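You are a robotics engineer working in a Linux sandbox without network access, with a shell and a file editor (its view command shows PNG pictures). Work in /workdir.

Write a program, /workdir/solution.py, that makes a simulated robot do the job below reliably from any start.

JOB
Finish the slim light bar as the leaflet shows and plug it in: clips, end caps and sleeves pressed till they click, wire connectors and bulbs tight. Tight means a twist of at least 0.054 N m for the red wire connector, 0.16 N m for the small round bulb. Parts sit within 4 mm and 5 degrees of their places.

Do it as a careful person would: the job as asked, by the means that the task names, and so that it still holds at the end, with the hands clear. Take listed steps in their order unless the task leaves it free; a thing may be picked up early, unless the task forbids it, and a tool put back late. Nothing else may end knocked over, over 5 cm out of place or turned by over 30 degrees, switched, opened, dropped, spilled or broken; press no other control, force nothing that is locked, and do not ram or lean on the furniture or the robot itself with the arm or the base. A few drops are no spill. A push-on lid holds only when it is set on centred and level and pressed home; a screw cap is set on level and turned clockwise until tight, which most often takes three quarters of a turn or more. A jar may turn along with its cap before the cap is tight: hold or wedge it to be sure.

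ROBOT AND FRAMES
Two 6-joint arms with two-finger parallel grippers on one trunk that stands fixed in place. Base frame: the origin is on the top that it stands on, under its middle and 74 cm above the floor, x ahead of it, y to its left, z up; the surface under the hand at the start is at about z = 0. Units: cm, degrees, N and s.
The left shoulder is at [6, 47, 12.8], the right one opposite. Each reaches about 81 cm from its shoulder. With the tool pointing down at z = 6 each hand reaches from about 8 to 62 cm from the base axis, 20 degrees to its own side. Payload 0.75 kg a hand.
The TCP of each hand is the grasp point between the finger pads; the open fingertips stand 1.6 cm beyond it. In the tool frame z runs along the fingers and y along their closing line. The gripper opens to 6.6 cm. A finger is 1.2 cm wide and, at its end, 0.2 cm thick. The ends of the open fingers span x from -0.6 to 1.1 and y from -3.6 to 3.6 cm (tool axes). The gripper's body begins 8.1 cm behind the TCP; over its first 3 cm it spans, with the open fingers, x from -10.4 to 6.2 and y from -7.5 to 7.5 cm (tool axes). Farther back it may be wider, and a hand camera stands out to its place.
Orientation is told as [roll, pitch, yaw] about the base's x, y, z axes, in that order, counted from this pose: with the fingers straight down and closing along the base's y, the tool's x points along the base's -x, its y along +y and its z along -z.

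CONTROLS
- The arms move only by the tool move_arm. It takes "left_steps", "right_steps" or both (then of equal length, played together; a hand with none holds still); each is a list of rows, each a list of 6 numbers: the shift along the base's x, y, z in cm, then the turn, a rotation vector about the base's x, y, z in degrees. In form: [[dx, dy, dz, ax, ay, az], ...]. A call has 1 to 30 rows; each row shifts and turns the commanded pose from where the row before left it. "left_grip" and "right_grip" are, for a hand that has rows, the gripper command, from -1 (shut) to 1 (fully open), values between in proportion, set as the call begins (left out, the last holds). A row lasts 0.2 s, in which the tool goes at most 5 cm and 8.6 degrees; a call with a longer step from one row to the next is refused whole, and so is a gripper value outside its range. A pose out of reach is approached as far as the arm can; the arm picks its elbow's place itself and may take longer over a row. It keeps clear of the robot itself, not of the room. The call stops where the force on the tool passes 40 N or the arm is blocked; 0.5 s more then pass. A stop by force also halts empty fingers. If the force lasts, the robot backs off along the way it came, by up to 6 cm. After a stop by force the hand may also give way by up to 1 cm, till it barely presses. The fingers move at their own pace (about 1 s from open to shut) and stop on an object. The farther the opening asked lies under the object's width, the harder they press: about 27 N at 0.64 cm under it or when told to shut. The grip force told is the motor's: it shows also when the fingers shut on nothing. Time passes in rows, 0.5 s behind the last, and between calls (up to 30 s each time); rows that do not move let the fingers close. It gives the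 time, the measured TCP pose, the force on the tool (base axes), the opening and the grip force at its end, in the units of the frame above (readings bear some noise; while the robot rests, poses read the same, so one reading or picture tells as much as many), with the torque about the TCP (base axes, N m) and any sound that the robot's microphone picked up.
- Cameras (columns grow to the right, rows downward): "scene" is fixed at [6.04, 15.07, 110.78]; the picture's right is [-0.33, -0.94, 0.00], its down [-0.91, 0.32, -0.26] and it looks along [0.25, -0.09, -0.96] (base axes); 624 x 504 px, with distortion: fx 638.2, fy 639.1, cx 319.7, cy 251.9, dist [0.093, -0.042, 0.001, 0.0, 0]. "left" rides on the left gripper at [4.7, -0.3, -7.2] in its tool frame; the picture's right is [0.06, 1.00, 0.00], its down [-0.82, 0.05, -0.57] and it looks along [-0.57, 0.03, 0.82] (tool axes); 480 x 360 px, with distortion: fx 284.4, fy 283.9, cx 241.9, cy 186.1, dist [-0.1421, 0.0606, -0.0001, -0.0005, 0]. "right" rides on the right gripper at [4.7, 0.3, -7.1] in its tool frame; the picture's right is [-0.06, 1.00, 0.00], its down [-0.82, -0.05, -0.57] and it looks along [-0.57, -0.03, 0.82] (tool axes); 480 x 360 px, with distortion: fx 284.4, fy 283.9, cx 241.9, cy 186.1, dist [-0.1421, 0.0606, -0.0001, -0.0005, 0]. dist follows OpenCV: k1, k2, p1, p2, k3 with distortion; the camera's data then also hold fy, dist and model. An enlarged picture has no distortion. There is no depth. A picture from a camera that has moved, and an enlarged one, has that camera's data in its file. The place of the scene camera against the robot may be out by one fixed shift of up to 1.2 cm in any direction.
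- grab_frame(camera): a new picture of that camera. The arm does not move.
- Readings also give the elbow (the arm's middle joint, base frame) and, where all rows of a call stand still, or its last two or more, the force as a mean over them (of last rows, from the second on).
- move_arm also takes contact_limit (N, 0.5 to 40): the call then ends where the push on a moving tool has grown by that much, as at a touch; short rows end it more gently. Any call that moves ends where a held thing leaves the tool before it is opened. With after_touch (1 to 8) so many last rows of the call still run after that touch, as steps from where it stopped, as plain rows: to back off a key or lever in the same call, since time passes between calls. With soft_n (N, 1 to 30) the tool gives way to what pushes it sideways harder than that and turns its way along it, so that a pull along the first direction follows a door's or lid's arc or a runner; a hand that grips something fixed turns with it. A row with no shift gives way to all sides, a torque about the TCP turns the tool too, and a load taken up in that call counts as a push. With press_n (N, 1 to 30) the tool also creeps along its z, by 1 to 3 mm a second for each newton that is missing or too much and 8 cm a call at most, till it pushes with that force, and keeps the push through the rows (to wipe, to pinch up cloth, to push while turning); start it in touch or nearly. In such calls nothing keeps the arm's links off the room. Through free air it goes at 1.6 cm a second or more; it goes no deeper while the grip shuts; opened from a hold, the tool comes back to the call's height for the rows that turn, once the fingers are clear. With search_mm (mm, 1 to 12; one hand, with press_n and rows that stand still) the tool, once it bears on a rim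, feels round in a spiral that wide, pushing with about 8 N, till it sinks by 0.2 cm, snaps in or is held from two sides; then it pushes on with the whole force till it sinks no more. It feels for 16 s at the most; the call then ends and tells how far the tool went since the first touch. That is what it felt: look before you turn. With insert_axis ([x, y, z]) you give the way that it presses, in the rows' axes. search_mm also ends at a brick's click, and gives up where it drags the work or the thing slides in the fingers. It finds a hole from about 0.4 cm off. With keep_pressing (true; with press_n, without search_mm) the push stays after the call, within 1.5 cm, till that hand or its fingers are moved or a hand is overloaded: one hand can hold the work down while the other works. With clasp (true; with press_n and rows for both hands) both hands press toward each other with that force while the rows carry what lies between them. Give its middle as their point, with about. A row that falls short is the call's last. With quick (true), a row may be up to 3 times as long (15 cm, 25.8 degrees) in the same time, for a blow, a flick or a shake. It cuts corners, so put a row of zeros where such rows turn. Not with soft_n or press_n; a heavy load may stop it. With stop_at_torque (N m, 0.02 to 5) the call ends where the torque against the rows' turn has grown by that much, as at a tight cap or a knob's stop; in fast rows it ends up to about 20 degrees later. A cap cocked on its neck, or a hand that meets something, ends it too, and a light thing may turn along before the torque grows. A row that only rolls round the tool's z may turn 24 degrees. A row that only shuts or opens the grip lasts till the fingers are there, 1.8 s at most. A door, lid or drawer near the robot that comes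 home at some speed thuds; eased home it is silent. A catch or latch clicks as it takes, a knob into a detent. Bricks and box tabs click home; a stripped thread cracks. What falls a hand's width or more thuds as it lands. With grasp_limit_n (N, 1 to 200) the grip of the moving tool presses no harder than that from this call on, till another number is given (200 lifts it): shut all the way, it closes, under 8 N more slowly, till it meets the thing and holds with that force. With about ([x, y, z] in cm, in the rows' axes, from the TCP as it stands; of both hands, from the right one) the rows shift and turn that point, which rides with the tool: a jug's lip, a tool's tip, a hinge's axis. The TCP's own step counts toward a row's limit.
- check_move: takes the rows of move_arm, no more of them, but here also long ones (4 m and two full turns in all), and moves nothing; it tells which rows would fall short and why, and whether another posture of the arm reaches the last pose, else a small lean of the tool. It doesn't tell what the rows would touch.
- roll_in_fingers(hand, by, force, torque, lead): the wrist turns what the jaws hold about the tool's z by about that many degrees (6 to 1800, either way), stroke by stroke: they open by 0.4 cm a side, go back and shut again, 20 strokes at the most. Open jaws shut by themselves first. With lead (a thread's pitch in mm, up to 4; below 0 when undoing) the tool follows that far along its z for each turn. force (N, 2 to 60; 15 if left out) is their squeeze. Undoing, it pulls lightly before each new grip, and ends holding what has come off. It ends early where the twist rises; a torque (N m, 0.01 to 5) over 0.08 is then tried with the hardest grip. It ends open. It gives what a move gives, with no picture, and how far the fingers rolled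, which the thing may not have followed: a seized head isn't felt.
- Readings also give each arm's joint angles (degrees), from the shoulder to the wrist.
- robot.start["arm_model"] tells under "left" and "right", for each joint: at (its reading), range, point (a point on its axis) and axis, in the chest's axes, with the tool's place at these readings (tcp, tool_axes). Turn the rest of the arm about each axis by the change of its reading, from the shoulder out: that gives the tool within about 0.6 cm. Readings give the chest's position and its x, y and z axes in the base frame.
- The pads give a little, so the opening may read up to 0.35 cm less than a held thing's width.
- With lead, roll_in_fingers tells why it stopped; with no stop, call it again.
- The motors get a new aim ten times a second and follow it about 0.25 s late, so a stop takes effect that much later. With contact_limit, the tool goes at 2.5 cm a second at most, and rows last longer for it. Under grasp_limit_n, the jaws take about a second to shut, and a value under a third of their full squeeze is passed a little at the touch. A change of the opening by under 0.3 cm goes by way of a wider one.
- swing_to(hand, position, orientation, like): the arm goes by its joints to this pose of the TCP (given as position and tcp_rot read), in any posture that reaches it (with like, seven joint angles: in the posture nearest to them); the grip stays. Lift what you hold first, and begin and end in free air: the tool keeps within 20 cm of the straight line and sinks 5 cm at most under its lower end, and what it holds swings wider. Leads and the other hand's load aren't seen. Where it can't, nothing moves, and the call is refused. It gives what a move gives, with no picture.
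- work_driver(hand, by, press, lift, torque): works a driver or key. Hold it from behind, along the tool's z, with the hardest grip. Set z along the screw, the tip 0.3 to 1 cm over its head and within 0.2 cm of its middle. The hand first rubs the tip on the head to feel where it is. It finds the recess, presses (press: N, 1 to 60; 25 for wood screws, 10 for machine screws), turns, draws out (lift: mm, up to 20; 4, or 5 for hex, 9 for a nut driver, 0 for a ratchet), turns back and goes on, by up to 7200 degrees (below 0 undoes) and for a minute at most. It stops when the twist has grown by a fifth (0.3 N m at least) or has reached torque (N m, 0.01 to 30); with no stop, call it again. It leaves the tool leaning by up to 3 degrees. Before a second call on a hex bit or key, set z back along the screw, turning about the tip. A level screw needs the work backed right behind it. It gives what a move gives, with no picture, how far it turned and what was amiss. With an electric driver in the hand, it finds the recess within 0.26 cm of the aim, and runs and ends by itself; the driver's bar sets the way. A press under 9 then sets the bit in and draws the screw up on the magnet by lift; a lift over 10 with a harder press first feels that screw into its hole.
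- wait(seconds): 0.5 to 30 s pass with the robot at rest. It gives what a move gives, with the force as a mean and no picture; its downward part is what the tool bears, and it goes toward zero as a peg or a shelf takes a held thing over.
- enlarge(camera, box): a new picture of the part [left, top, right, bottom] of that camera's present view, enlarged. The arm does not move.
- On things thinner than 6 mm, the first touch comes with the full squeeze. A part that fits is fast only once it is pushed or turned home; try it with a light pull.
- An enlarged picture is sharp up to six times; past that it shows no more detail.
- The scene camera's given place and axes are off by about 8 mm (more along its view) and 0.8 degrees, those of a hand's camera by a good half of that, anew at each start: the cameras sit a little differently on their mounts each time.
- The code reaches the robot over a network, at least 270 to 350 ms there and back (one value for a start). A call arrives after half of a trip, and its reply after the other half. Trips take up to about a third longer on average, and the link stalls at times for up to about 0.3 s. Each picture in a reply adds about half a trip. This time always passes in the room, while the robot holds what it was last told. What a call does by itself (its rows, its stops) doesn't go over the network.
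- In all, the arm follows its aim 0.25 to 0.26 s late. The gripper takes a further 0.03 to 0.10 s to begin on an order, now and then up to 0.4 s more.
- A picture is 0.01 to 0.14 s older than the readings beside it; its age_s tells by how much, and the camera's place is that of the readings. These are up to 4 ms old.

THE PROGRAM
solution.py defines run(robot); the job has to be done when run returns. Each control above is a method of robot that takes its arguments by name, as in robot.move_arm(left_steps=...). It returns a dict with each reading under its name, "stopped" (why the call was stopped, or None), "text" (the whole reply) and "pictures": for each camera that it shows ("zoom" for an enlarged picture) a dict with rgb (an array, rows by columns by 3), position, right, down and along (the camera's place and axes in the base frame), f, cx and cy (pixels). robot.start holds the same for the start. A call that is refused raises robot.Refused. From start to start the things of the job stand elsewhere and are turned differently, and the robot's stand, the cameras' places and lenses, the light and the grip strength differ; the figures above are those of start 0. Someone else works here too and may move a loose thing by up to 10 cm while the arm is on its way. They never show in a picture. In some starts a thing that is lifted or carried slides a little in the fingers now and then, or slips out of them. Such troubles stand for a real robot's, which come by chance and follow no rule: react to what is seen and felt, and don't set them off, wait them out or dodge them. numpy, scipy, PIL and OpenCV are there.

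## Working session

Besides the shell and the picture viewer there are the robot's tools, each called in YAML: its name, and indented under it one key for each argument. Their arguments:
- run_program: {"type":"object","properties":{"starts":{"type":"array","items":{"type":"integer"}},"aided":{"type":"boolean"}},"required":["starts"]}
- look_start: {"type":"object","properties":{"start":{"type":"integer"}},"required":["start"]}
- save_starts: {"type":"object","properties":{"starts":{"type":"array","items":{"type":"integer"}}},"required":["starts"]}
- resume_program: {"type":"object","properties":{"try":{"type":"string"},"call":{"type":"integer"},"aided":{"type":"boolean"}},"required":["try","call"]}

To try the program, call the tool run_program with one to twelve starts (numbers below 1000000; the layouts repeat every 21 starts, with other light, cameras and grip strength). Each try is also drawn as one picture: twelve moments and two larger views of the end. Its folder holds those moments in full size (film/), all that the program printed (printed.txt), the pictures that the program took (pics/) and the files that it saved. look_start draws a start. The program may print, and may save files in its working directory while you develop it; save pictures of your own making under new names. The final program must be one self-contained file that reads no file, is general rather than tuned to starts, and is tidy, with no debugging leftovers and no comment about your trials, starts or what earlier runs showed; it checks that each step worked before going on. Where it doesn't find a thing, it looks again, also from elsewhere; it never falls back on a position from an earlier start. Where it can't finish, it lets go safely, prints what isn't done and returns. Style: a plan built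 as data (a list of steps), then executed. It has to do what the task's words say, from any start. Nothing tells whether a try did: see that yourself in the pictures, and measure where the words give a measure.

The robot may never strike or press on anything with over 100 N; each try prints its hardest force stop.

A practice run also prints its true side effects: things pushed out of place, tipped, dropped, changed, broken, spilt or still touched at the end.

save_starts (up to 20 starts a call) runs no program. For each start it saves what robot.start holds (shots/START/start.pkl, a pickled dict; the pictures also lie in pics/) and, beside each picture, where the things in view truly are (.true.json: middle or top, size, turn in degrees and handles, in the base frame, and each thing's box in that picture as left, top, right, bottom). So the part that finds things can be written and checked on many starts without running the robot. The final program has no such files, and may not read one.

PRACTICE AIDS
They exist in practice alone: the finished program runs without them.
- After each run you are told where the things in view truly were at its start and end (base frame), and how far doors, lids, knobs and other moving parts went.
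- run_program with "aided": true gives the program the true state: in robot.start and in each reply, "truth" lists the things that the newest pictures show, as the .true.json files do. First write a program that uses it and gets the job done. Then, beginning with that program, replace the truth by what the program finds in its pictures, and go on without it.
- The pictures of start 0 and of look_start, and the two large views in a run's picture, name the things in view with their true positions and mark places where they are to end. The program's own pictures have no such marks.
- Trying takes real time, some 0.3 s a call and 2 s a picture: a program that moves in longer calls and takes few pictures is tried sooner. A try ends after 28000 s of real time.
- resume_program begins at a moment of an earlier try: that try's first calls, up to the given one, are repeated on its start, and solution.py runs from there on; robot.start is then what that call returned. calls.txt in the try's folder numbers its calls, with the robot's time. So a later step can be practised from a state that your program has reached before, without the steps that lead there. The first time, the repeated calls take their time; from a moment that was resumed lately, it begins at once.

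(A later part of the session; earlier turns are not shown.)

```bash
cd /workdir/dev; ls; wc -l [0-9]*.py devrun.py full.py res.py; cat mk.sh; cat res.py; cat full.py
```

```text
00_head.py
10_geom.py
20_solids.py
30_fit.py
40_models.py
45_kinds.py
50_arm.py
55_bar.py
60_table.py
65_grasp.py
68_plan.py
70_job.py
a.log
b.log
ba.py
base0.py
chk_all.pkl
devrun.py
ds.py
ds0.pkl
ds1.pkl
ds11.pkl
ds15.pkl
ds16.pkl
ds19.pkl
ds5.pkl
ds6.pkl
ds9.pkl
dv.py
e1.py
e10.py
e11.py
e12.py
e13.py
e14.py
e15.py
e16.py
e17.py
e18.py
e2.py
e3.py
e4.py
e5.py
e6.py
e7.py
e8.py
e9.py
ed.py
fit_bulb.pkl
fit_cap.pkl
fit_clip.pkl
fit_connector.pkl
fit_cover.pkl
fit_plug.pkl
fit_sleeve.pkl
full.py
hd.py
hd_conn.pkl
kin0.py
lag.pkl
mk.sh
o1.txt
o2.txt
old_70_job.txt
p10.py
p8.py
p9.py
plot.py
res.py
sh.py
t.py
t1.py
t10.py
t11.py
t12.py
t13.py
t14.py
t15.py
t16.py
t17.py
t18.py
t19.py
t2.py
t20.py
t21.py
t22.py
t23.py
t24.py
t25.py
t26.py
t27.py
t28.py
t29.py
t3.py
t30.py
t31.py
t32.py
t4.py
t5.py
t6.py
t7.py
t8.py
t9.py
tri.py
   20 00_head.py
   97 10_geom.py
  144 20_solids.py
  233 30_fit.py
   63 40_models.py
   53 45_kinds.py
  301 50_arm.py
   41 55_bar.py
  200 60_table.py
  131 65_grasp.py
   30 68_plan.py
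  445 70_job.py
   79 devrun.py
   12 full.py
    1 res.py
 1850 total
#!/bin/bash
cd /workdir/dev; cat "$@" > ../solution.py; python3 -m py_compile ../solution.py && date
RESUME=None
def run(robot, resume=None):
    robot=Logged(robot); t0=time.time(); done=0; fails=0
    if RESUME: w=restore('/workdir/runs/%s/cp_%d.pkl'%RESUME[:2]); done=RESUME[1]
    else: w=Worker(robot); w.survey()
    for k,step in list(enumerate(PLAN))[done:RESUME[2] if RESUME else 99]:
        checkpoint(w,str(k)); LOG('STEP',k,step.kind.name,np.array(step.place),'real %.0f'%(time.time()-t0))
        try: w.perform(step)
        except Trouble as e:
            print('not done',k,e); fails+=1
            if fails>1: break
    for arm in w.arms: w.park(arm)
    LOG('END real %.0f'%(time.time()-t0))
```

```bash
cd /workdir/dev; cat 00_head.py 10_geom.py 50_arm.py
```

```text
"""Assembles the slim light bar as its leaflet shows, and plugs it in.

Units are cm, degrees and N. Poses are 4 x 4 matrices. The hands' readings are a few degrees off, so
every fine move is measured in the hand's own camera: solid models of the bar, the fingers and the
parts are fitted to the edges in the picture.
"""
import math
import re
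from contextlib import suppress
from dataclasses import dataclass, field
from functools import lru_cache
from itertools import product

import cv2
import numpy as np
from scipy.optimize import least_squares
from scipy.spatial import ConvexHull
from scipy.spatial.transform import Rotation

cv2.setNumThreads(1)


# ---------------------------------------------------------------- poses

X, Y, Z = np.eye(3)
DOWN = np.diag([-1.0, 1.0, -1.0])  # the tool's axes with the fingers down, closing along y


def turn(vector):
    return cv2.Rodrigues(np.radians(np.asarray(vector, float)))[0]


def turn_y(angle):
    c, s = math.cos(math.radians(angle)), math.sin(math.radians(angle))
    return np.array([[c, 0, s], [0, 1, 0], [-s, 0, c]])


def turn_z(angle):
    c, s = math.cos(math.radians(angle)), math.sin(math.radians(angle))
    return np.array([[c, -s, 0], [s, c, 0], [0, 0, 1]])


def turn_of(rotation):
    return Rotation.from_matrix(rotation[:3, :3]).as_rotvec(degrees=True)


def pose(place=(0, 0, 0), rotation=None):
    result = np.eye(4)
    result[:3, 3] = place
    if rotation is not None:
        result[:3, :3] = rotation
    return result


def inverse(frame):
    return pose(-frame[:3, :3].T @ frame[:3, 3], frame[:3, :3].T)


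def carry(frame, points):
    return np.asarray(points, float) @ frame[:3, :3].T + frame[:3, 3]


def motion(six):
    """The pose of a shift and a rotation vector."""
    return pose(six[:3], turn(six[3:]))


def six_of(frame):
    return np.r_[frame[:3, 3], turn_of(frame)]


def shifted(frame, by):
    return pose(by) @ frame


def turned(frame, vector, about=None):
    """The frame turned about base axes through a point, by default its own origin."""
    about = frame[:3, 3] if about is None else np.asarray(about, float)
    return pose(about) @ pose(rotation=turn(vector)) @ pose(-about) @ frame


def step_to(goal, start):
    """The shift and the turn, both in outer axes, that lead from one pose to another."""
    return np.r_[goal[:3, 3] - start[:3, 3], turn_of(goal[:3, :3] @ start[:3, :3].T)]


def adjoint(frame):
    """Maps a small motion told in the frame's own axes to the same motion told outside it."""
    rotation, place = frame[:3, :3], frame[:3, 3]
    lever = np.cross(place, rotation.T).T * math.pi / 180
    return np.block([[rotation, lever], [np.zeros((3, 3)), rotation]])


def length(vector):
    return float(np.linalg.norm(vector))


def unit(vectors):
    vectors = np.asarray(vectors, float)
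    return vectors / np.maximum(np.linalg.norm(vectors, axis=-1, keepdims=True), 1e-9)


def angle_between(a, b):
    return math.degrees(math.acos(np.clip(unit(a) @ unit(b), -1, 1)))


def aligning(a, b):
    """The smallest rotation vector that takes direction a to direction b."""
    return unit(np.cross(a, b)) * angle_between(a, b)


def heading(vector):
    return math.degrees(math.atan2(vector[1], vector[0]))


def wrapped(angle, period=360):
    return (angle + period / 2) % period - period / 2


# ---------------------------------------------------------------- an arm: kinematics, calibration, moves

class Trouble(Exception):
    """A step did not go as planned."""


class Linkage:
    """Joints: swivel, shoulder, elbow, forearm roll, wrist pitch, wrist roll."""
    LOWER = np.array([-170, -95, 17, -165, 8, -168])
    UPPER = np.array([170, 67, 170, 165, 123, 168])
    CRANK = 11.31  # the upper arm's line leads the shoulder's angle by this much
    BALLS = np.array([(0.2, 3.45, -1.8, 3.9), (0.2, -3.45, -1.8, 3.9), (0, 3.7, -7.3, 5.9), (0, -3.7, -7.3, 5.9),
                      (-8.4, 0, -11.9, 4.5), (0, 0, -15.3, 6.7)])  # the hand, as the robot keeps it clear of itself

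    def __init__(self, model, chest):
        points = np.array(model["point"], float) + chest
        self.shoulder = points[1]
        self.upper, self.fore = length(points[3] - points[1]), length(points[5] - points[3])
        self.hand = length(np.add(model["tcp"], chest) - points[5])
        self.posts = np.array([(*self.shoulder[:2], 2.5, 10), (*self.shoulder[:2], 10.9, 4.2), (0, 0, 4.3, 3.1)])

    def chain(self, q):
        """Elbow, wrist and the tool's pose."""
        swivel = turn_z(q[0])
        elbow = self.shoulder + swivel @ turn_y(q[1] + self.CRANK)[:, 2] * self.upper
        forearm = swivel @ turn_y(q[1] + q[2])
        wrist = elbow + forearm[:, 2] * self.fore
        axes = forearm @ turn_z(q[3]) @ turn_y(q[4]) @ turn_z(q[5])
        return elbow, wrist, pose(wrist + axes[:, 2] * self.hand, axes)

    def tool(self, q):
        return self.chain(q)[2]

    def joints(self, tool):
        """The elbow-up posture; a pose out of reach gives the straight arm."""
        way = tool[:3, 3] - self.hand * tool[:3, 2] - self.shoulder
        cosine = (way @ way - self.upper ** 2 - self.fore ** 2) / (2 * self.upper * self.fore)
        bend = math.acos(np.clip(cosine, -1, 1))
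        lean = math.atan2(length(way[:2]), way[2]) - math.atan2(self.fore * math.sin(bend),
                                                                 self.upper + self.fore * math.cos(bend))
        m = (turn_z(heading(way)) @ turn_y(math.degrees(lean + bend))).T @ tool[:3, :3]
        return np.array([heading(way), math.degrees(lean) - self.CRANK, math.degrees(bend) + self.CRANK,
                         heading(m[:, 2]), angle_between(m[:, 2], Z), heading((-m[2, 0], m[2, 1]))])

    def slopes(self, q):
        tool = self.tool(q)
        return np.column_stack([step_to(self.tool(q + step), tool) * 1e3 for step in np.eye(6) * 1e-3])

    def allows(self, q, spare=0):
        return bool(np.all(q > self.LOWER + spare) and np.all(q < self.UPPER - spare))

    def clearance(self, q):
        """How much nearer the robot lets the hand come to the arm's foot or to the trunk."""
        ways = carry(self.tool(q), self.BALLS[:, :3])[:, None] - self.posts[:, :3]
        ways[..., 2] = ways[..., 2].clip(0)
        return (np.linalg.norm(ways, axis=2) - self.BALLS[:, 3:] - self.posts[:, 3]).min()


def read_pose(reply, side):
    axes = Rotation.from_euler("xyz", reply[side + "_tcp_rot"], degrees=True).as_matrix() @ DOWN
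    return pose(reply[side + "_position"], axes)


class Calibration:
    """Where the hand truly is in the bar's frame, learnt from pictures of the bar and the fingers.

    The unknowns are the joints' offsets, the camera's mount, the base's pose and the sag of two joints.
    """
    SPREAD = np.r_[0.6, 0.6, 0.7, 2, 2, 2, 0.45, 0.45, 0.45, 0.4, 0.4, 0.4, 2, 2, 0.2, 0.25, 0.25, 1, 0.3, 0.3]
    local = np.eye(4)  # what the last picture added to that; it holds near where that was taken

    def __init__(self, linkage, mount, base):
        self.linkage, self.told_mount, self.rough_base = linkage, mount, base
        self.x = np.zeros(len(self.SPREAD))
        self.covariance = np.diag(self.SPREAD ** 2)
        self.records = []

    def offsets(self, q, x):
        sag = np.sin(np.radians([q[1] + q[2], q[1] + q[2] + q[4]]))
        return x[:6] + (0, 0, x[18] * sag[0], 0, x[19] * sag[1], 0)

    def base(self, x=None):
        return self.local @ self.rough_base @ motion((self.x if x is None else x)[12:18])

    def mount(self, x=None):
        return self.told_mount @ motion((self.x if x is None else x)[6:12])

    def tool(self, q, x=None):
        x = self.x if x is None else x
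        return self.base(x) @ self.linkage.tool(q + self.offsets(q, x))

    def camera(self, q, x=None):
        """The camera's pose at these joint readings; with none, its pose in the tool's frame."""
        return self.mount(x) if q is None else self.tool(q, x) @ self.mount(x)

    def joints(self, tool):
        q = self.linkage.joints(inverse(self.base()) @ tool)
        return q - self.offsets(q - self.x[:6], self.x)

    def slopes(self, q):
        back = inverse(self.camera(q))
        return np.column_stack([six_of(back @ self.camera(q, self.x + step)) * 1e3
                                for step in np.eye(len(self.x)) * 1e-3])

    def doubt(self, q, floor=(0.05, 0.15)):
        """A basis for what the camera's pose may be off by, as a motion of the bar's frame."""
        slopes = self.slopes(q)
        spread = slopes @ self.covariance @ slopes.T + np.diag(np.repeat(floor, 3) ** 2)
        return adjoint(self.camera(q)) @ np.linalg.cholesky(spread)

    def learn(self, q, fit):
        """Takes in a fit that was made from the camera pose which this calibration gave."""
        camera = inverse(fit.frame) @ self.camera(q)
        information = adjoint(camera).T @ fit.information @ adjoint(camera)
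        floor = np.diag(np.repeat((0.015, 0.05), 3) ** 2)
        self.local = np.eye(4)
        spread = 2 * np.linalg.inv(information + 1e-4 * np.eye(6)) + floor
        self.records.append([q, camera, np.linalg.inv(np.linalg.cholesky(spread)), None])
        for _ in range(3):
            normal, pull = np.diag(self.SPREAD ** -2.0), -self.x / self.SPREAD ** 2
            for record in self.records:
                q, camera, scale, slopes = record
                if slopes is None or len(self.records) < 8:
                    slopes = record[3] = scale @ self.slopes(q)
                miss = scale @ six_of(inverse(self.camera(q)) @ camera)
                trust = 1 / (1 + miss @ miss / 20)
                normal, pull = normal + trust * slopes.T @ slopes, pull + trust * slopes.T @ miss
            self.covariance = np.linalg.inv(normal)
            self.x = self.x + self.covariance @ pull

    def anchor(self, q, fit):
        """Learns from a fit of the bar, and goes wholly by it from now on."""
        camera = inverse(fit.frame) @ self.camera(q)
        self.learn(q, fit)
        self.local = camera @ inverse(self.camera(q))


class Arm:
    """Moves one arm by its joints.

    The joints are soft and rub, so each comes to rest short of its command. That is fed forward, and
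    what is still missed corrects the estimate of the commanded pose, which the robot does not tell.
    """
    OPEN = 6.6
    STROKE = 150  # the wrist rolls this far to either side
    FRICTION = 0.055  # N m that it takes to roll the empty hand
    GIVE = np.array([0.3, 0.43, 0.21, 2.0, 1.2, 2.0])  # degrees that each joint yields to 1 N m
    LEARNING = np.array([0.6, 0.6, 0.6, 0.4, 0.4, 0.4])

    def __init__(self, robot, side):
        self.robot, self.side = robot, side
        self.sign = 1 if side == "left" else -1
        self.linkage = Linkage(robot.start["arm_model"][side], np.array(robot.start["chest position"]))
        self.told_mount = inverse(read_pose(robot.start, side)) @ Picture(robot.start["pictures"][side]).told
        self.calibration = None
        self.tints = None
        self.part, self.hold = None, None  # what the fingers hold, and its pose in the tool's frame
        self.clearness = 0  # how well the last picture showed that
        self.taken = None  # the tool's pose when it was gripped
        self.shunned = []  # poses of the tool at which a grasp has failed
        self.sounds = []  # of latches: True where one took, False where one let go
        self.take(robot.start)
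        self.find_aim()

    def take(self, reply):
        self.q = self.linkage.joints(read_pose(reply, self.side))
        self.gap = reply[self.side + "_finger_gap"]
        self.force = np.array(reply.get(self.side + "_mean force", reply[self.side + "_force"]))
        self.reply = self.listen(reply)

    def listen(self, reply):
        self.sounds += [sound != "pop" for sound in re.findall("snap|click|pop", str(reply.get("heard")))]
        return reply

    @property
    def clicked(self):
        return self.sounds[-1:] == [True]

    @property
    def tool(self):
        return self.calibration.tool(self.q)

    @property
    def held(self):
        return self.tool @ self.hold

    def joints(self, tool):
        return self.calibration.joints(tool)

    def sag(self, q):
        """How far the joints' commands lie from their readings to bear the arm's weight."""
        angles = np.radians([q[1] + Linkage.CRANK, q[1] + q[2], q[3], q[4]])
        (upper, fore, roll, pitch), (_, fore_up, roll_up, pitch_up) = np.sin(angles), np.cos(angles)
        return np.array([0, -1.1 * upper - 0.68 * fore, -0.34 * fore, 2 * fore * roll * pitch,
                         -fore_up * pitch - fore * roll_up * pitch_up, 0])

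    def play(self, q):
        """How far friction keeps each joint behind its command."""
        return np.array([0.13, 0.76 + 0.63 * math.sin(math.radians(q[1] + Linkage.CRANK)), 0.39, 0.1, 0.17, 0.22])

    def strain(self, q, force, at=0):
        """How far the joints yield when the hand pushes with this force, so far back from the TCP."""
        slopes = self.linkage.slopes(q)
        lever = slopes[:3] + np.cross(np.radians(slopes[3:].T), -at * self.linkage.tool(q)[:3, 2]).T
        return self.GIVE * np.degrees(force @ lever) / 100

    def find_aim(self):
        """Reckons the commanded pose from the motors' load."""
        self.aim = self.linkage.tool(self.q + self.sag(self.q) + self.strain(self.q, -self.force, self.linkage.hand))

    def send(self, rows, gap=None, **options):
        if gap is not None:
            options[self.side + "_grip"] = float(np.clip(2 * gap / self.OPEN - 1, -1, 1))
        self.take(self.robot.move_arm(**{self.side + "_steps": np.array(rows, float).tolist()}, **options))
        if self.reply["stopped"]:
            self.find_aim()
            raise Trouble("the arm was stopped: " + self.reply["stopped"])

    def command(self, aims, **options):
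        """Sends these joint commands, one to a row where they lie near enough."""
        rows, pace = [], 3 if options.get("quick") else 1
        for q in aims:
            aim = self.linkage.tool(q)
            row = step_to(aim, self.aim)
            count = math.ceil(max(length(row[:3]) / 4.9, length(row[3:]) / 8.5 / pace, 1))
            rows += [row / count] * count
            self.aim = aim
        for first in range(0, len(rows), 30):
            self.send(rows[first:first + 30], **options)

    def leading(self, path, strain=0):
        """The joint commands for a path of joint readings, after one that takes up the play."""
        aims, run = [], np.zeros(6)
        for before, q in zip([self.q, *path], path):
            run = np.where((q - before) * run >= 0, run + q - before, q - before)
            lead = self.sag(q) + np.clip((run + strain) / 0.03, -1, 1) * self.play(q)
            aims += [q + lead] if aims else [before + lead, q + lead]
        return aims

    def follow(self, path, **options):
        """Goes through these joint readings. At the end the joints are unloaded, so that they do not creep on."""
        aims, end = self.leading(path), path[-1]
        self.command(aims + aims[-1:] * 2 + [end + self.sag(end)], **options)
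        if np.abs(self.q - end).max() > 4 or length(self.linkage.tool(self.q)[:3, 3] - self.linkage.tool(end)[:3, 3]) > 2.5:
            LOG("   short", self.q - end)
            self.find_aim()
            raise Trouble("the arm did not get where it was sent")
        miss = step_to(self.linkage.tool(end + self.LEARNING * np.clip(self.q - end, -1, 1)), self.linkage.tool(end))
        self.aim = turned(shifted(self.aim, miss[:3]), miss[3:])
        LOG("   follow", step_to(self.tool, self.calibration.tool(end)) if self.calibration else "", self.force)

    def push(self, tool, force):
        """Sinks toward a pose, pushes down there with a force, and lets up."""
        end = self.joints(tool)
        strain = self.strain(end, -force * Z)
        aims = self.leading(self.line(tool, 0.25), strain)
        pushing = aims[-1] + strain
        aims += list(np.linspace(aims[-1], pushing, 2 + int(force / 4))[1:]) + [pushing] * 2
        with suppress(Trouble):  # friction counts toward the force limit, so a firm push may end in a stop
            self.command(aims + [end + self.sag(end)])

    def roll(self, tool, end, force=0, quick=False):
        """Turns the wrist to this reading with the hand at this pose, pushing down with a force."""
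        q = self.joints(tool)
        q = q + self.sag(q) + self.strain(q, -force * Z)
        angles = np.linspace(self.q[5], end, math.ceil(abs(end - self.q[5]) / (24 if quick else 8.4)) + 1)
        self.command([np.r_[q[:5], angle] for angle in angles], quick=quick)

    def twist(self):
        """The torque against a clockwise turn, with the wrist's own friction in it."""
        return -np.array(self.reply[self.side + "_ft_torque"]) @ self.linkage.tool(self.q)[:3, 2]

    def line(self, tool, step=1.5, start=None):
        """Joint readings along a straight line, from the present pose unless another is given."""
        start = self.tool if start is None else start
        way = step_to(tool, start)
        count = math.ceil(max(length(way[:3]) / step, length(way[3:]) / 8, 1))
        return [self.joints(turned(shifted(start, way[:3] * k / count), way[3:] * k / count))
                for k in range(1, count + 1)]

    def grip(self, gap, **options):
        self.send([np.zeros(6)], gap, **options)

    def look(self):
        """A picture from the hand's camera."""
        picture = Picture(self.listen(self.robot.grab_frame(camera=self.side))["pictures"][self.side])
        picture.q, picture.tints = self.q, self.tints
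        if self.calibration:
            picture.camera = self.calibration.camera(self.q)
            picture.screens = moved(fingers(self.gap) + self.load(), inverse(self.calibration.mount()))
        return picture

    def load(self):
        """A model of what the fingers hold, in the tool's frame."""
        return moved(self.part.kind.model, self.hold) if self.part else []

    def points(self):
        points = hand_points(round(self.gap, 1))
        return np.vstack([points, carry(self.hold, self.part.kind.points)]) if self.part else points
```

```bash
cd /workdir/dev; cat 40_models.py 45_kinds.py 55_bar.py 60_table.py
```

```text
# ---------------------------------------------------------------- the kit and the fingers

# The bar's frame lies on the table under the channel's middle; y runs along it, away from the outlet.
BOARD_TOP, PLINTH_TOP, PLATE_TOP, SEAT_TOP, SOCKET_TOP, OUTLET_TOP = 0.92, 2.09, 2.33, 2.77, 7.9, 5.08
SOCKETS = (17.25, 5.75, -5.75, -17.25)
SEATS = (0.0, -21.21)
WIRES = (11.5, -11.5)
ENDS = (24.15, -24.15)
OUTLET = np.array([0.4, -31.82, OUTLET_TOP])
RINGS = (2.2, 10.5, 18.8, 27.1)


def span(middle, half):
    return middle - half, middle + half


BOARD = [box((-14.46, 15.45), (-39.96, 35.92), (0, BOARD_TOP)),
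         *(Round(9.99, y, (BOARD_TOP, 2.29), 1.89) for y in RINGS),
         *(Mark([(9.99, y, 2.29)], 1.36) for y in RINGS)]
FRAME = [box(span(0, 3.38), (-35, 26.18), (BOARD_TOP, PLINTH_TOP)),
         box(span(OUTLET[0], 2.66), span(OUTLET[1], 2.66), (PLINTH_TOP, OUTLET_TOP)),
         rectangle(span(OUTLET[0], 1.8), span(OUTLET[1], 1.8), OUTLET_TOP, 2),
         Mark([OUTLET - 1.085 * X], 0.22, 2),
         *(rectangle(span(OUTLET[0], 0.385), span(OUTLET[1] + y, 0.115), OUTLET_TOP, 2) for y in (-0.635, 0.635)),
         *(Round(0, y, (PLATE_TOP, SOCKET_TOP), 1.685, weight=2) for y in SOCKETS),
         *(Mark([(0, y, SOCKET_TOP)], 1.48, 2) for y in SOCKETS)]
CHANNEL = [rectangle(span(0, 2.53), span(0, 24.98), PLATE_TOP, 0.5),
           *(box(span(x, 0.05), span(0, 23.05), (PLATE_TOP, 3.05), 0) for x in (-2.53, 2.53)),
           *(Round(x, y, (PLATE_TOP, 3.32), 0.295) for x in (-1.7, 1.7) for y in ENDS),
           *(box(span(x, 0.125), span(y, 1.03), (PLATE_TOP, SEAT_TOP)) for x in (-1.362, 1.362) for y in SEATS),
           *(box(span(x, 0.36), span(y + d, 0.133), (PLATE_TOP, SEAT_TOP))
             for x in (-0.875, 0.875) for y in SEATS for d in (-0.896, 0.896))]

# A finger in the tool's frame, with the gripper shut.
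FINGER = np.array([(0.84, 0, 1.55), (0.84, 0.15, 1.55), (-0.15, 0, 1.55), (-0.15, 0.15, 1.55),
                   (1.95, 0.56, -4.1), (1.95, 2.71, -4.1), (-2.2, 0.56, -4.1), (-2.2, 2.71, -4.1)])
PAD_X = 0.3  # the pads' middle lies so far toward the camera
FINGERS = {side: Solid(FINGER * (1, side, 1)) for side in (-1, 1)}
KNUCKLES = {side: box((-3, 2.75), (0.56 * side, 3.6 * side), (-6.5, -4.1), 0) for side in (-1, 1)}


def fingers(gap):
    return [(part[side], pose((0, side * gap / 2, 0))) for side in (-1, 1) for part in (FINGERS, KNUCKLES)]


def finger_outline(gap):
    """The fingers' edges that stand against the background in the hand's camera."""
    lines = [FINGER[[1, 5]], FINGER[[0, 2, 6]]]
    return placed([Mark((line + (0, gap / 2, 0)) * (1, side, 1)) for line in lines for side in (-1, 1)])


BODY = np.vstack([solid.skin for solid in (box((-3.6, 3.6), (-7.5, 7.5), (-11.1, -8.1)),
                                           box((-10.4, 6.2), (-3.2, 3.2), (-13, -8.1)),
                                           box((3.2, 6.2), (-2.2, 2.2), (-8.1, -6.9)),
                                           box((-4, 4), (-4, 4), (-23, -11)))])
SIGHT = np.linspace((4.7, 0, -7.2), (1.8, 0, -0.5), 10)  # the way from the camera toward the fingertips


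@lru_cache(maxsize=50)
def hand_points(gap):
    return np.vstack([BODY] + [carry(frame, solid.skin) for solid, frame in fingers(gap)])


@dataclass(eq=False)
class Kind:
    """A kind of part. Its frame lies in the middle of its foot, with z up when it is fitted."""
    name: str
    count: int
    solids: list
    colour: str
    turns: int  # how many of its turns about z look alike; 0 if it is round
    rests: list  # the turns in which it may lie on the table, the usual one first
    grips: list  # (turn of the hand from closing along y, point of touch, width there, the touch's z in the tool's frame)

    def __post_init__(self):
        self.model = placed(self.solids)
        self.points = np.vstack([solid.skin for solid in self.solids])
        bodies = [solid for solid in self.solids if isinstance(solid, Solid)]
        self.middle = np.average([body.centre for body in bodies], 0, [body.hull.volume for body in bodies]) * Z
        self.radius = np.linalg.norm(self.points - self.middle, axis=1).max()

    def resting(self, x, y, ground, yaw=0, rest=0):
        rotation = turn_z(yaw) @ turn(self.rests[rest])
        lowest = ((self.points - self.middle) @ rotation[2]).min()
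        return pose((x, y, ground - lowest), rotation) @ pose(-self.middle)


UPRIGHT, FLAT, ON_END, ACROSS = (0, 0, 0), (90, 0, 0), (0, 90, 0), (0, 0, 90)
CLIP = Kind("clip", 2, [box(span(0, 1.19), span(0, 0.69), (0.63, 1.9)),
                        *(box((0.41 * side, 1.16 * side), span(0, 0.66), (0, 0.63)) for side in (-1, 1))],
            "yellow", 2, [UPRIGHT, FLAT, ON_END], [(ACROSS, 1.35 * Z, 2.4, 0.95), (UPRIGHT, 1.35 * Z, 1.4, 0.95)])
CONNECTOR = Kind("connector", 2, [Round(0, 0, (0, 0.8), 0.67, 0.66, rims=(True, False)),
                                  Round(0, 0, (0.8, 2.22), 0.68, 0.465, weight=0.4, rims=(False, False)),
                                  Round(0, 0, (2.22, 2.4), 0.42, 0.338, rims=(False, True))],
                 "red", 0, [UPRIGHT, (95, 0, 0)], [(UPRIGHT, 0.9 * Z, 1.3, 0.9)])
CAP = Kind("end cap", 2, [box(span(0, 2.89), span(0, 0.79), (1.5, 3.6)), box(span(0, 0.5), span(0, 0.79), (0.73, 1.5)),
                          *(box((0.5 * side, 2.89 * side), span(0, 0.79), (0, 1.5)) for side in (-1, 1))],
           "grey", 2, [UPRIGHT, FLAT],
           [(UPRIGHT, 2.4 * Z, 1.6, 0.3), (ACROSS, 2.4 * Z, 5.8, 0.3), (FLAT, (1.1, 0, 1.8), 3.6, 0.9)])
COVER = Kind("cover", 1, [box(span(0, 2.9), span(0, 23.19), (0, 3.6)), *(Mark([(0, y, 3.601)], 1.88, 2) for y in SOCKETS)],
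             "brass", 2, [UPRIGHT], [(ACROSS, 2.3 * Z, 5.8, 0.3)])
SLEEVE = Kind("sleeve", 4, [Tube(0, 0, (0, 2.19), 2.475)], "yellow", 0, [UPRIGHT], [(UPRIGHT, 1.3 * Z, 4.95, 0.7)])
BULB = Kind("bulb", 4, [Ball((0, 0, 5.31), 2.58), Round(0, 0, (0.24, 2.14), 1.255, rims=(True, False)),
                        Round(0, 0, (2.14, 3.4), 1.21, 1.74), Round(0, 0, (0, 0.24), 0.5, weight=0)],
            "grey", 0, [UPRIGHT, (78, 0, 0)], [(UPRIGHT, 5.31 * Z, 5.16, 0.3)])
PLUG = Kind("plug", 1, [box(span(0, 0.75), span(0, 1.21), (1.6, 1.78)), box(span(0, 0.64), span(0, 1.12), (1.78, 3.38)),
                        box(span(0, 0.54), span(0, 0.8), (3.38, 4.92)),
                        *(box(span(0, 0.29), span(y, 0.07), (0, 1.6)) for y in (-0.637, 0.637))],
            "grey", 2, [ON_END], [(UPRIGHT, 2.65 * Z, 2.24, 1.0)])
KINDS = (COVER, BULB, SLEEVE, PLUG, CAP, CLIP, CONNECTOR)  # the big ones hide the small ones, so they are sought first

# The leaflet leans back from its lower edge, on a stand.
LEAFLET = placed([Solid([(x + d, y, z) for d in (0, 0.1) for y in (-21, 21) for x, z in ((0, 0.1), (14.7, 25.8))])])
LEAFLET_ROOM = [box((x, 26), span(0, 21.2), (0, min(1.76 * (x + 1.5), 26)), 0) for x in np.arange(0, 15, 1.5)]


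# ---------------------------------------------------------------- finding the bar

def from_above(picture, image, grid, height):
    """The image as it lies on a surface over this grid of (x, y), and where the picture shows that surface."""
    points = carry(inverse(picture.camera), np.dstack([grid, np.broadcast_to(height, grid.shape[:2])]))
    pixels = picture.project(points)
    return sampled(image, pixels), picture.shows(points) & (sampled(picture.clear(), pixels) > 0.5)


def surface_tints(pictures):
    """The chroma of the wood and of the board in the pictures of one camera."""
    grid = np.dstack(np.meshgrid(np.arange(-28.0, 17), np.arange(-44.0, 45), indexing="ij"))
    on_board = np.all((grid > BOARD[0].corners.min(0)[:2]) & (grid < BOARD[0].corners.max(0)[:2]), -1)
    views = [from_above(picture, picture.chroma(), grid, BOARD_TOP * on_board) for picture in pictures]
    return [np.median(np.vstack([chroma[seen & where] for chroma, seen in views]), 0)
            for where in (~on_board, on_board & (grid[..., 0] > 4))]


def rough_bar(pictures):
    """The bar's frame in the robot's base: where its board covers the most blue."""
    xs, ys = np.arange(0.0, 75), np.arange(-65.0, 65)
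    total, count = 0, 0
    for picture in pictures:
        blue = (picture.smooth[..., 2] - picture.smooth[..., 0]) / (picture.smooth.sum(2) + 30)
        blue, seen = from_above(picture, blue, np.dstack(np.meshgrid(xs, ys, indexing="ij")), BOARD_TOP)
        total, count = total + blue * seen, count + seen
    blue = total / np.maximum(count, 1)
    low, high = np.percentile(blue[count > 0], (25, 92))
    blue = np.clip((blue - low) / (high - low) - 0.4, -0.4, 0.6) * (count > 0)
    grid = np.dstack(np.meshgrid(np.arange(-30.0, 31), np.arange(-50.0, 51), indexing="ij"))
    best = []
    for yaw in range(-10, 11):
        own = grid @ turn_z(yaw)[:2, :2]
        inside = np.all((own > BOARD[0].corners.min(0)[:2]) & (own < BOARD[0].corners.max(0)[:2]), -1)
        score = cv2.filter2D(blue, -1, inside / inside.sum(), borderType=cv2.BORDER_CONSTANT)
        i, j = np.unravel_index(score.argmax(), score.shape)
        best.append((score[i, j] - 0.0005 * yaw ** 2, xs[i], ys[j], yaw))
    _, x, y, yaw = max(best)
    return pose((x, y, 0), turn_z(yaw))


# ---------------------------------------------------------------- what stands on the table

@dataclass(eq=False)
class Part:
    kind: Kind
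    frame: np.ndarray
    trust: float  # how well its last picture bore it out, from 0 to 1
    state: str = "loose"  # or "held", "fitted", "lost"

    @property
    def middle(self):
        return carry(self.frame, self.kind.middle)

    @property
    def model(self):
        return moved(self.kind.model, self.frame)


def disc(radius):
    return cv2.getStructuringElement(cv2.MORPH_ELLIPSE, (2 * round(radius) + 1,) * 2)


class Relief:
    """The height of things on the table, and the same widened by some margins."""
    CELL, CORNER, SHAPE = 0.2, np.array([-60, -80]), (600, 800)

    def __init__(self, model):
        self.maps = {0: np.zeros(self.SHAPE, np.float32)}
        bodies = [carry(frame, solid.corners) for solid, frame in model if isinstance(solid, Solid)]
        for corners in sorted(bodies, key=lambda corners: corners[:, 2].max()):
            cells = ((corners[:, 1::-1] - self.CORNER[::-1]) / self.CELL).round().astype(np.int32)
            cv2.fillConvexPoly(self.maps[0], cv2.convexHull(cells), float(corners[:, 2].max()))

    def height(self, points, margin=0):
        if margin not in self.maps:
            self.maps[margin] = cv2.dilate(self.maps[0], disc(margin / self.CELL))
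        cells = np.clip(((points[..., :2] - self.CORNER) / self.CELL).round().astype(int), 0, np.subtract(self.SHAPE, 1))
        return self.maps[margin][cells[..., 0], cells[..., 1]]

    def headroom(self, points, margin=0):
        return float((points[..., 2] - self.height(points, margin)).min())


class Table:
    """All that is known to stand on the table, in the bar's frame."""
    CELL = 0.4

    def __init__(self, base, shoulders):
        self.base = base  # the robot's base
        feet = [Round(x, y, z, radius, weight=0) for x, y, _ in shoulders for z, radius in (((0, 2.5), 11.5), ((0, 16), 8.5))]
        self.robot = placed(feet + [Round(0, 0, (0, 8), 6, weight=0), Round(0, 0, (0, 90), 3, weight=0)], base)
        self.fixtures = []  # a model of the leaflet and of heaps
        self.parts = []
        self.floors = Relief(placed([BOARD[0], FRAME[0]]))
        xs, ys = np.arange(-4, 76, self.CELL), np.arange(-62, 62, self.CELL)
        self.grid = np.dstack(np.meshgrid(xs, ys, indexing="ij")) + base[:2, 3]
        self.ground = self.floors.height(self.grid)
        self.clutter = np.zeros(self.ground.shape, bool)

    def of(self, kind, state):
        return [part for part in self.parts if part.kind is kind and part.state == state]

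    def missing(self, kind):
        return kind.count - sum(part.kind is kind for part in self.parts)

    def things(self, without=()):
        """A model of everything but the bar and its board."""
        parts = [part for part in self.parts if part.state != "held" and part not in without]
        return self.robot + self.fixtures + [item for part in parts for item in part.model]

    def model(self, without=()):
        return placed(BOARD + FRAME + CHANNEL) + self.things(without)

    def find_leaflet(self, pictures):
        sights = [(picture, picture.camera) for picture in pictures]
        fits = [fit_model(sights, LEAFLET, pose((19, y, 0)), np.diag([1.2, 2.5, 0.01, 0.01, 0.3, 2]), count=1)
                for y in range(-16, 17, 8)]
        self.fixtures += placed(LEAFLET_ROOM, max(fits, key=lambda fit: fit.quality).frame)

    def vote(self, pictures, colour, level, others=()):
        """For each cell of the table, how far the pictures agree on this colour at this height over it."""
        total, weight = 0, 0.25
        for picture in pictures:
            free = ~picture.covered(others, inverse(picture.camera), 1)
            found, seen = from_above(picture, np.dstack([picture.colour(colour), free]), self.grid, self.ground + level)
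            near = seen * found[..., 1] * 15 / np.linalg.norm(self.grid - picture.camera[:2, 3], axis=2).clip(15)
            total, weight = total + near * found[..., 0], weight + near
        return np.float32(total / weight)

    def find_clutter(self, pictures):
        """Big patches that are not bare table: a cloth, the floor beyond the edge."""
        covered = np.uint8((self.vote(pictures, "bare", 0) < 0.2) & (self.ground == 0))
        self.clutter = cv2.dilate(cv2.erode(covered, disc(4.5 / self.CELL)), disc(5.5 / self.CELL)) > 0
        cloth = np.uint8(self.clutter & (self.vote(pictures, "yellow", 4) > 0.4))
        count, patches = cv2.connectedComponents(cv2.morphologyEx(cloth, cv2.MORPH_CLOSE, disc(1 / self.CELL)))
        for cells in (self.grid[patches == patch] for patch in range(1, count)):
            if len(cells) * self.CELL ** 2 > 50:
                rim = cells[ConvexHull(cells).vertices]
                self.fixtures += placed([Solid([(x, y, z) for x, y in rim for z in (0, 7)], 0)])

    def likely_spots(self, kind, pictures, others, count):
        """Where the pictures agree on a patch of the part's colour and size, as (x, y, yaw)."""
        share = self.vote(pictures, kind.colour, carry(kind.resting(0, 0, 0), kind.middle)[2], others) * ~self.clutter
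        half = np.array({COVER: (2.9, 23.2), BULB: (2.3, 2.3), SLEEVE: (2.9, 2.9), CAP: (1.6, 1.6)}.get(kind, (0.8, 0.8)))
        reach = np.arange(-round((half.max() + 3) / self.CELL), round((half.max() + 3) / self.CELL) + 1) * self.CELL
        around = np.dstack(np.meshgrid(reach, reach, indexing="ij"))
        yaws = np.arange(-90, 90, 3) if kind is COVER else [0]
        scores = []
        for yaw in yaws:
            outside = ((np.abs(around @ turn_z(yaw)[:2, :2]) - half).max(2) if kind is COVER
                       else np.linalg.norm(around, axis=2) - half[0])
            inner = (outside <= 0) & (outside > (-1.1 if kind is SLEEVE else -9))
            rim = (outside > 1) & (outside < 2.5) | (outside < -1.7) & (kind is SLEEVE)
            scores.append(cv2.filter2D(share, -1, inner / inner.sum() - rim / rim.sum(), borderType=cv2.BORDER_CONSTANT))
        score, yaw = np.max(scores, 0), np.take(yaws, np.argmax(scores, 0))
        spots = []
        while len(spots) < count and score.max() > 0.05:
            best = np.unravel_index(score.argmax(), score.shape)
            spots.append((*self.grid[best], yaw[best]))
            score[np.linalg.norm(self.grid - self.grid[best], axis=2) < half[0] + 1.6] = 0
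        return spots

    def leeway(self, kind, frame, shift, spin):
        """A basis for how a part may lie off this resting pose: more if it lies across an edge."""
        points = carry(frame, kind.points)
        foot = points[points[:, 2] < points[:, 2].min() + 1]
        step = self.floors.height(foot, 0.4).max() > self.floors.height(foot).min()
        lying = kind.turns == 0 and frame[2, 2] < 0.7
        tilt = 9 if step else 5 if lying else 0.6
        tilts = (min(tilt, 1.5), tilt) if kind is COVER else (tilt, tilt)
        spread = np.diag([shift, shift, 0.3 if step else 0.07, *tilts, spin if kind.turns or lying else 0.01])
        return adjoint(inverse(frame) @ pose(carry(frame, kind.middle))) @ spread

    def judge(self, kind, pictures, others, guess, shift=0.4, spin=8):
        """Fits a part near the guess. Gives it with how far it is to be believed."""
        place = carry(guess, kind.middle)
        others = [(solid, frame) for solid, frame in others
                  if length(carry(frame, solid.centre) - place) < (solid.radius or 0) + kind.radius + 12]
        fit = fit_model([(picture, picture.camera) for picture in pictures], kind.model, guess,
                        self.leeway(kind, guess, shift, spin), others, count=1)
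        inside, spill, area = 0, 0, 5
        for picture in pictures:
            in_camera, eye = inverse(picture.camera), picture.camera[:3, 3]
            around = round(1.5 * picture.focus[0] / length(eye - place))
            own, near, far = (picture.covered(kind.model, in_camera @ fit.frame, margin) & (picture.clear() > 0)
                              for margin in (0, 2, around))
            nearer = [item for item in others if hidden([item], carry(fit.frame, kind.points), eye, -0.1).any()]
            own, far = own & ~picture.covered(nearer, in_camera, 1), far & ~picture.covered(others, in_camera, 1)
            colour = picture.colour(kind.colour)
            inside, spill, area = inside + colour[own].sum(), spill + colour[far & ~near].sum(), area + own.sum()
        match = min(inside / area / (0.3 if kind is SLEEVE else 0.6), 1) ** 0.5 * (1 - min(0.7 * spill / area, 0.5))
        return Part(kind, fit.frame, fit.quality * match * fit.support / (fit.support + 3) - 0.003 * fit.strain ** 2)

    def identify(self, kind, pictures, others, spot):
        """The best fit of a part near this spot, over all its ways to lie."""
        place = np.array([*spot[:2], float(self.floors.height(np.array(spot[:2])))])
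        pictures = sorted((p for p in pictures if p.sees(place + kind.middle, others) or kind is COVER),
                          key=lambda p: length(p.camera[:3, 3] - place))[:6 if kind is COVER else 3]
        parts = []
        for rest, rotation in enumerate(kind.rests):
            upright = turn(rotation)[2, 2] ** 2 > 0.9
            yaws = [spot[2]] if kind is COVER else [0] if upright and not kind.turns else range(0, 180 if upright else 360, 20)
            guesses = [slide(pictures, kind, kind.resting(*place, yaw, rest)) for yaw in yaws]
            for _, guess in sorted(guesses, key=lambda item: -item[0])[:2 if upright else 3]:
                parts.append(self.judge(kind, pictures, others, guess, spin=2 if kind is COVER else 8))
                parts[-1].trust -= 0.02 if rest else 0
        self.last_all = parts
        return max(parts, key=lambda part: part.trust)

    def find(self, kind, pictures):
        """Adds the parts of this kind that are not known yet, as far as the pictures show them."""
        wanted = self.missing(kind)
        others, found = self.model()[1:], []
        for spot in self.likely_spots(kind, pictures, others, wanted + 4):
            if sum(part.trust > 0.55 for part in found) < wanted:
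                part = self.identify(kind, pictures, others, spot)
                if all(length(part.middle - other.middle) > min(kind.radius, 3) for other in found):
                    found.append(part)
        found.sort(key=lambda part: -part.trust)
        self.last = found
        self.parts += [part for part in found[:wanted] if part.trust > 0.4]


def slide(pictures, kind, guess):
    """Slides a part over the table to where its outline best meets the edges: the score and that pose."""
    steps = np.linspace(-1, 1, 11) * np.clip(0.6 * kind.radius, 0.8, 2.5)
    shifts = np.array(list(product(steps, steps)))
    score = np.zeros(len(shifts))
    for picture in pictures:
        in_camera = inverse(picture.camera) @ guess
        outline = Outline(picture, kind.model, in_camera, spacing=3)
        if len(outline.points):
            pixels, normals, rates = outline.linearised(in_camera, np.r_[guess[:2, :3].T, np.zeros((3, 2))])
            blur = int(np.clip(0.7 * np.abs(rates).max() * (steps[1] - steps[0]), 1, 5))
            found = sampled(picture.directions(blur), pixels + np.einsum("nik,hk->hni", rates, shifts))
            doubled = np.c_[normals[:, 0] ** 2 - normals[:, 1] ** 2, 2 * normals.prod(1)]
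            score += np.einsum("hnk,nk,n->h", found, doubled, outline.weights) / (outline.weights.sum() + 10)
    return score.max(), shifted(guess, (*shifts[score.argmax()], 0))
```

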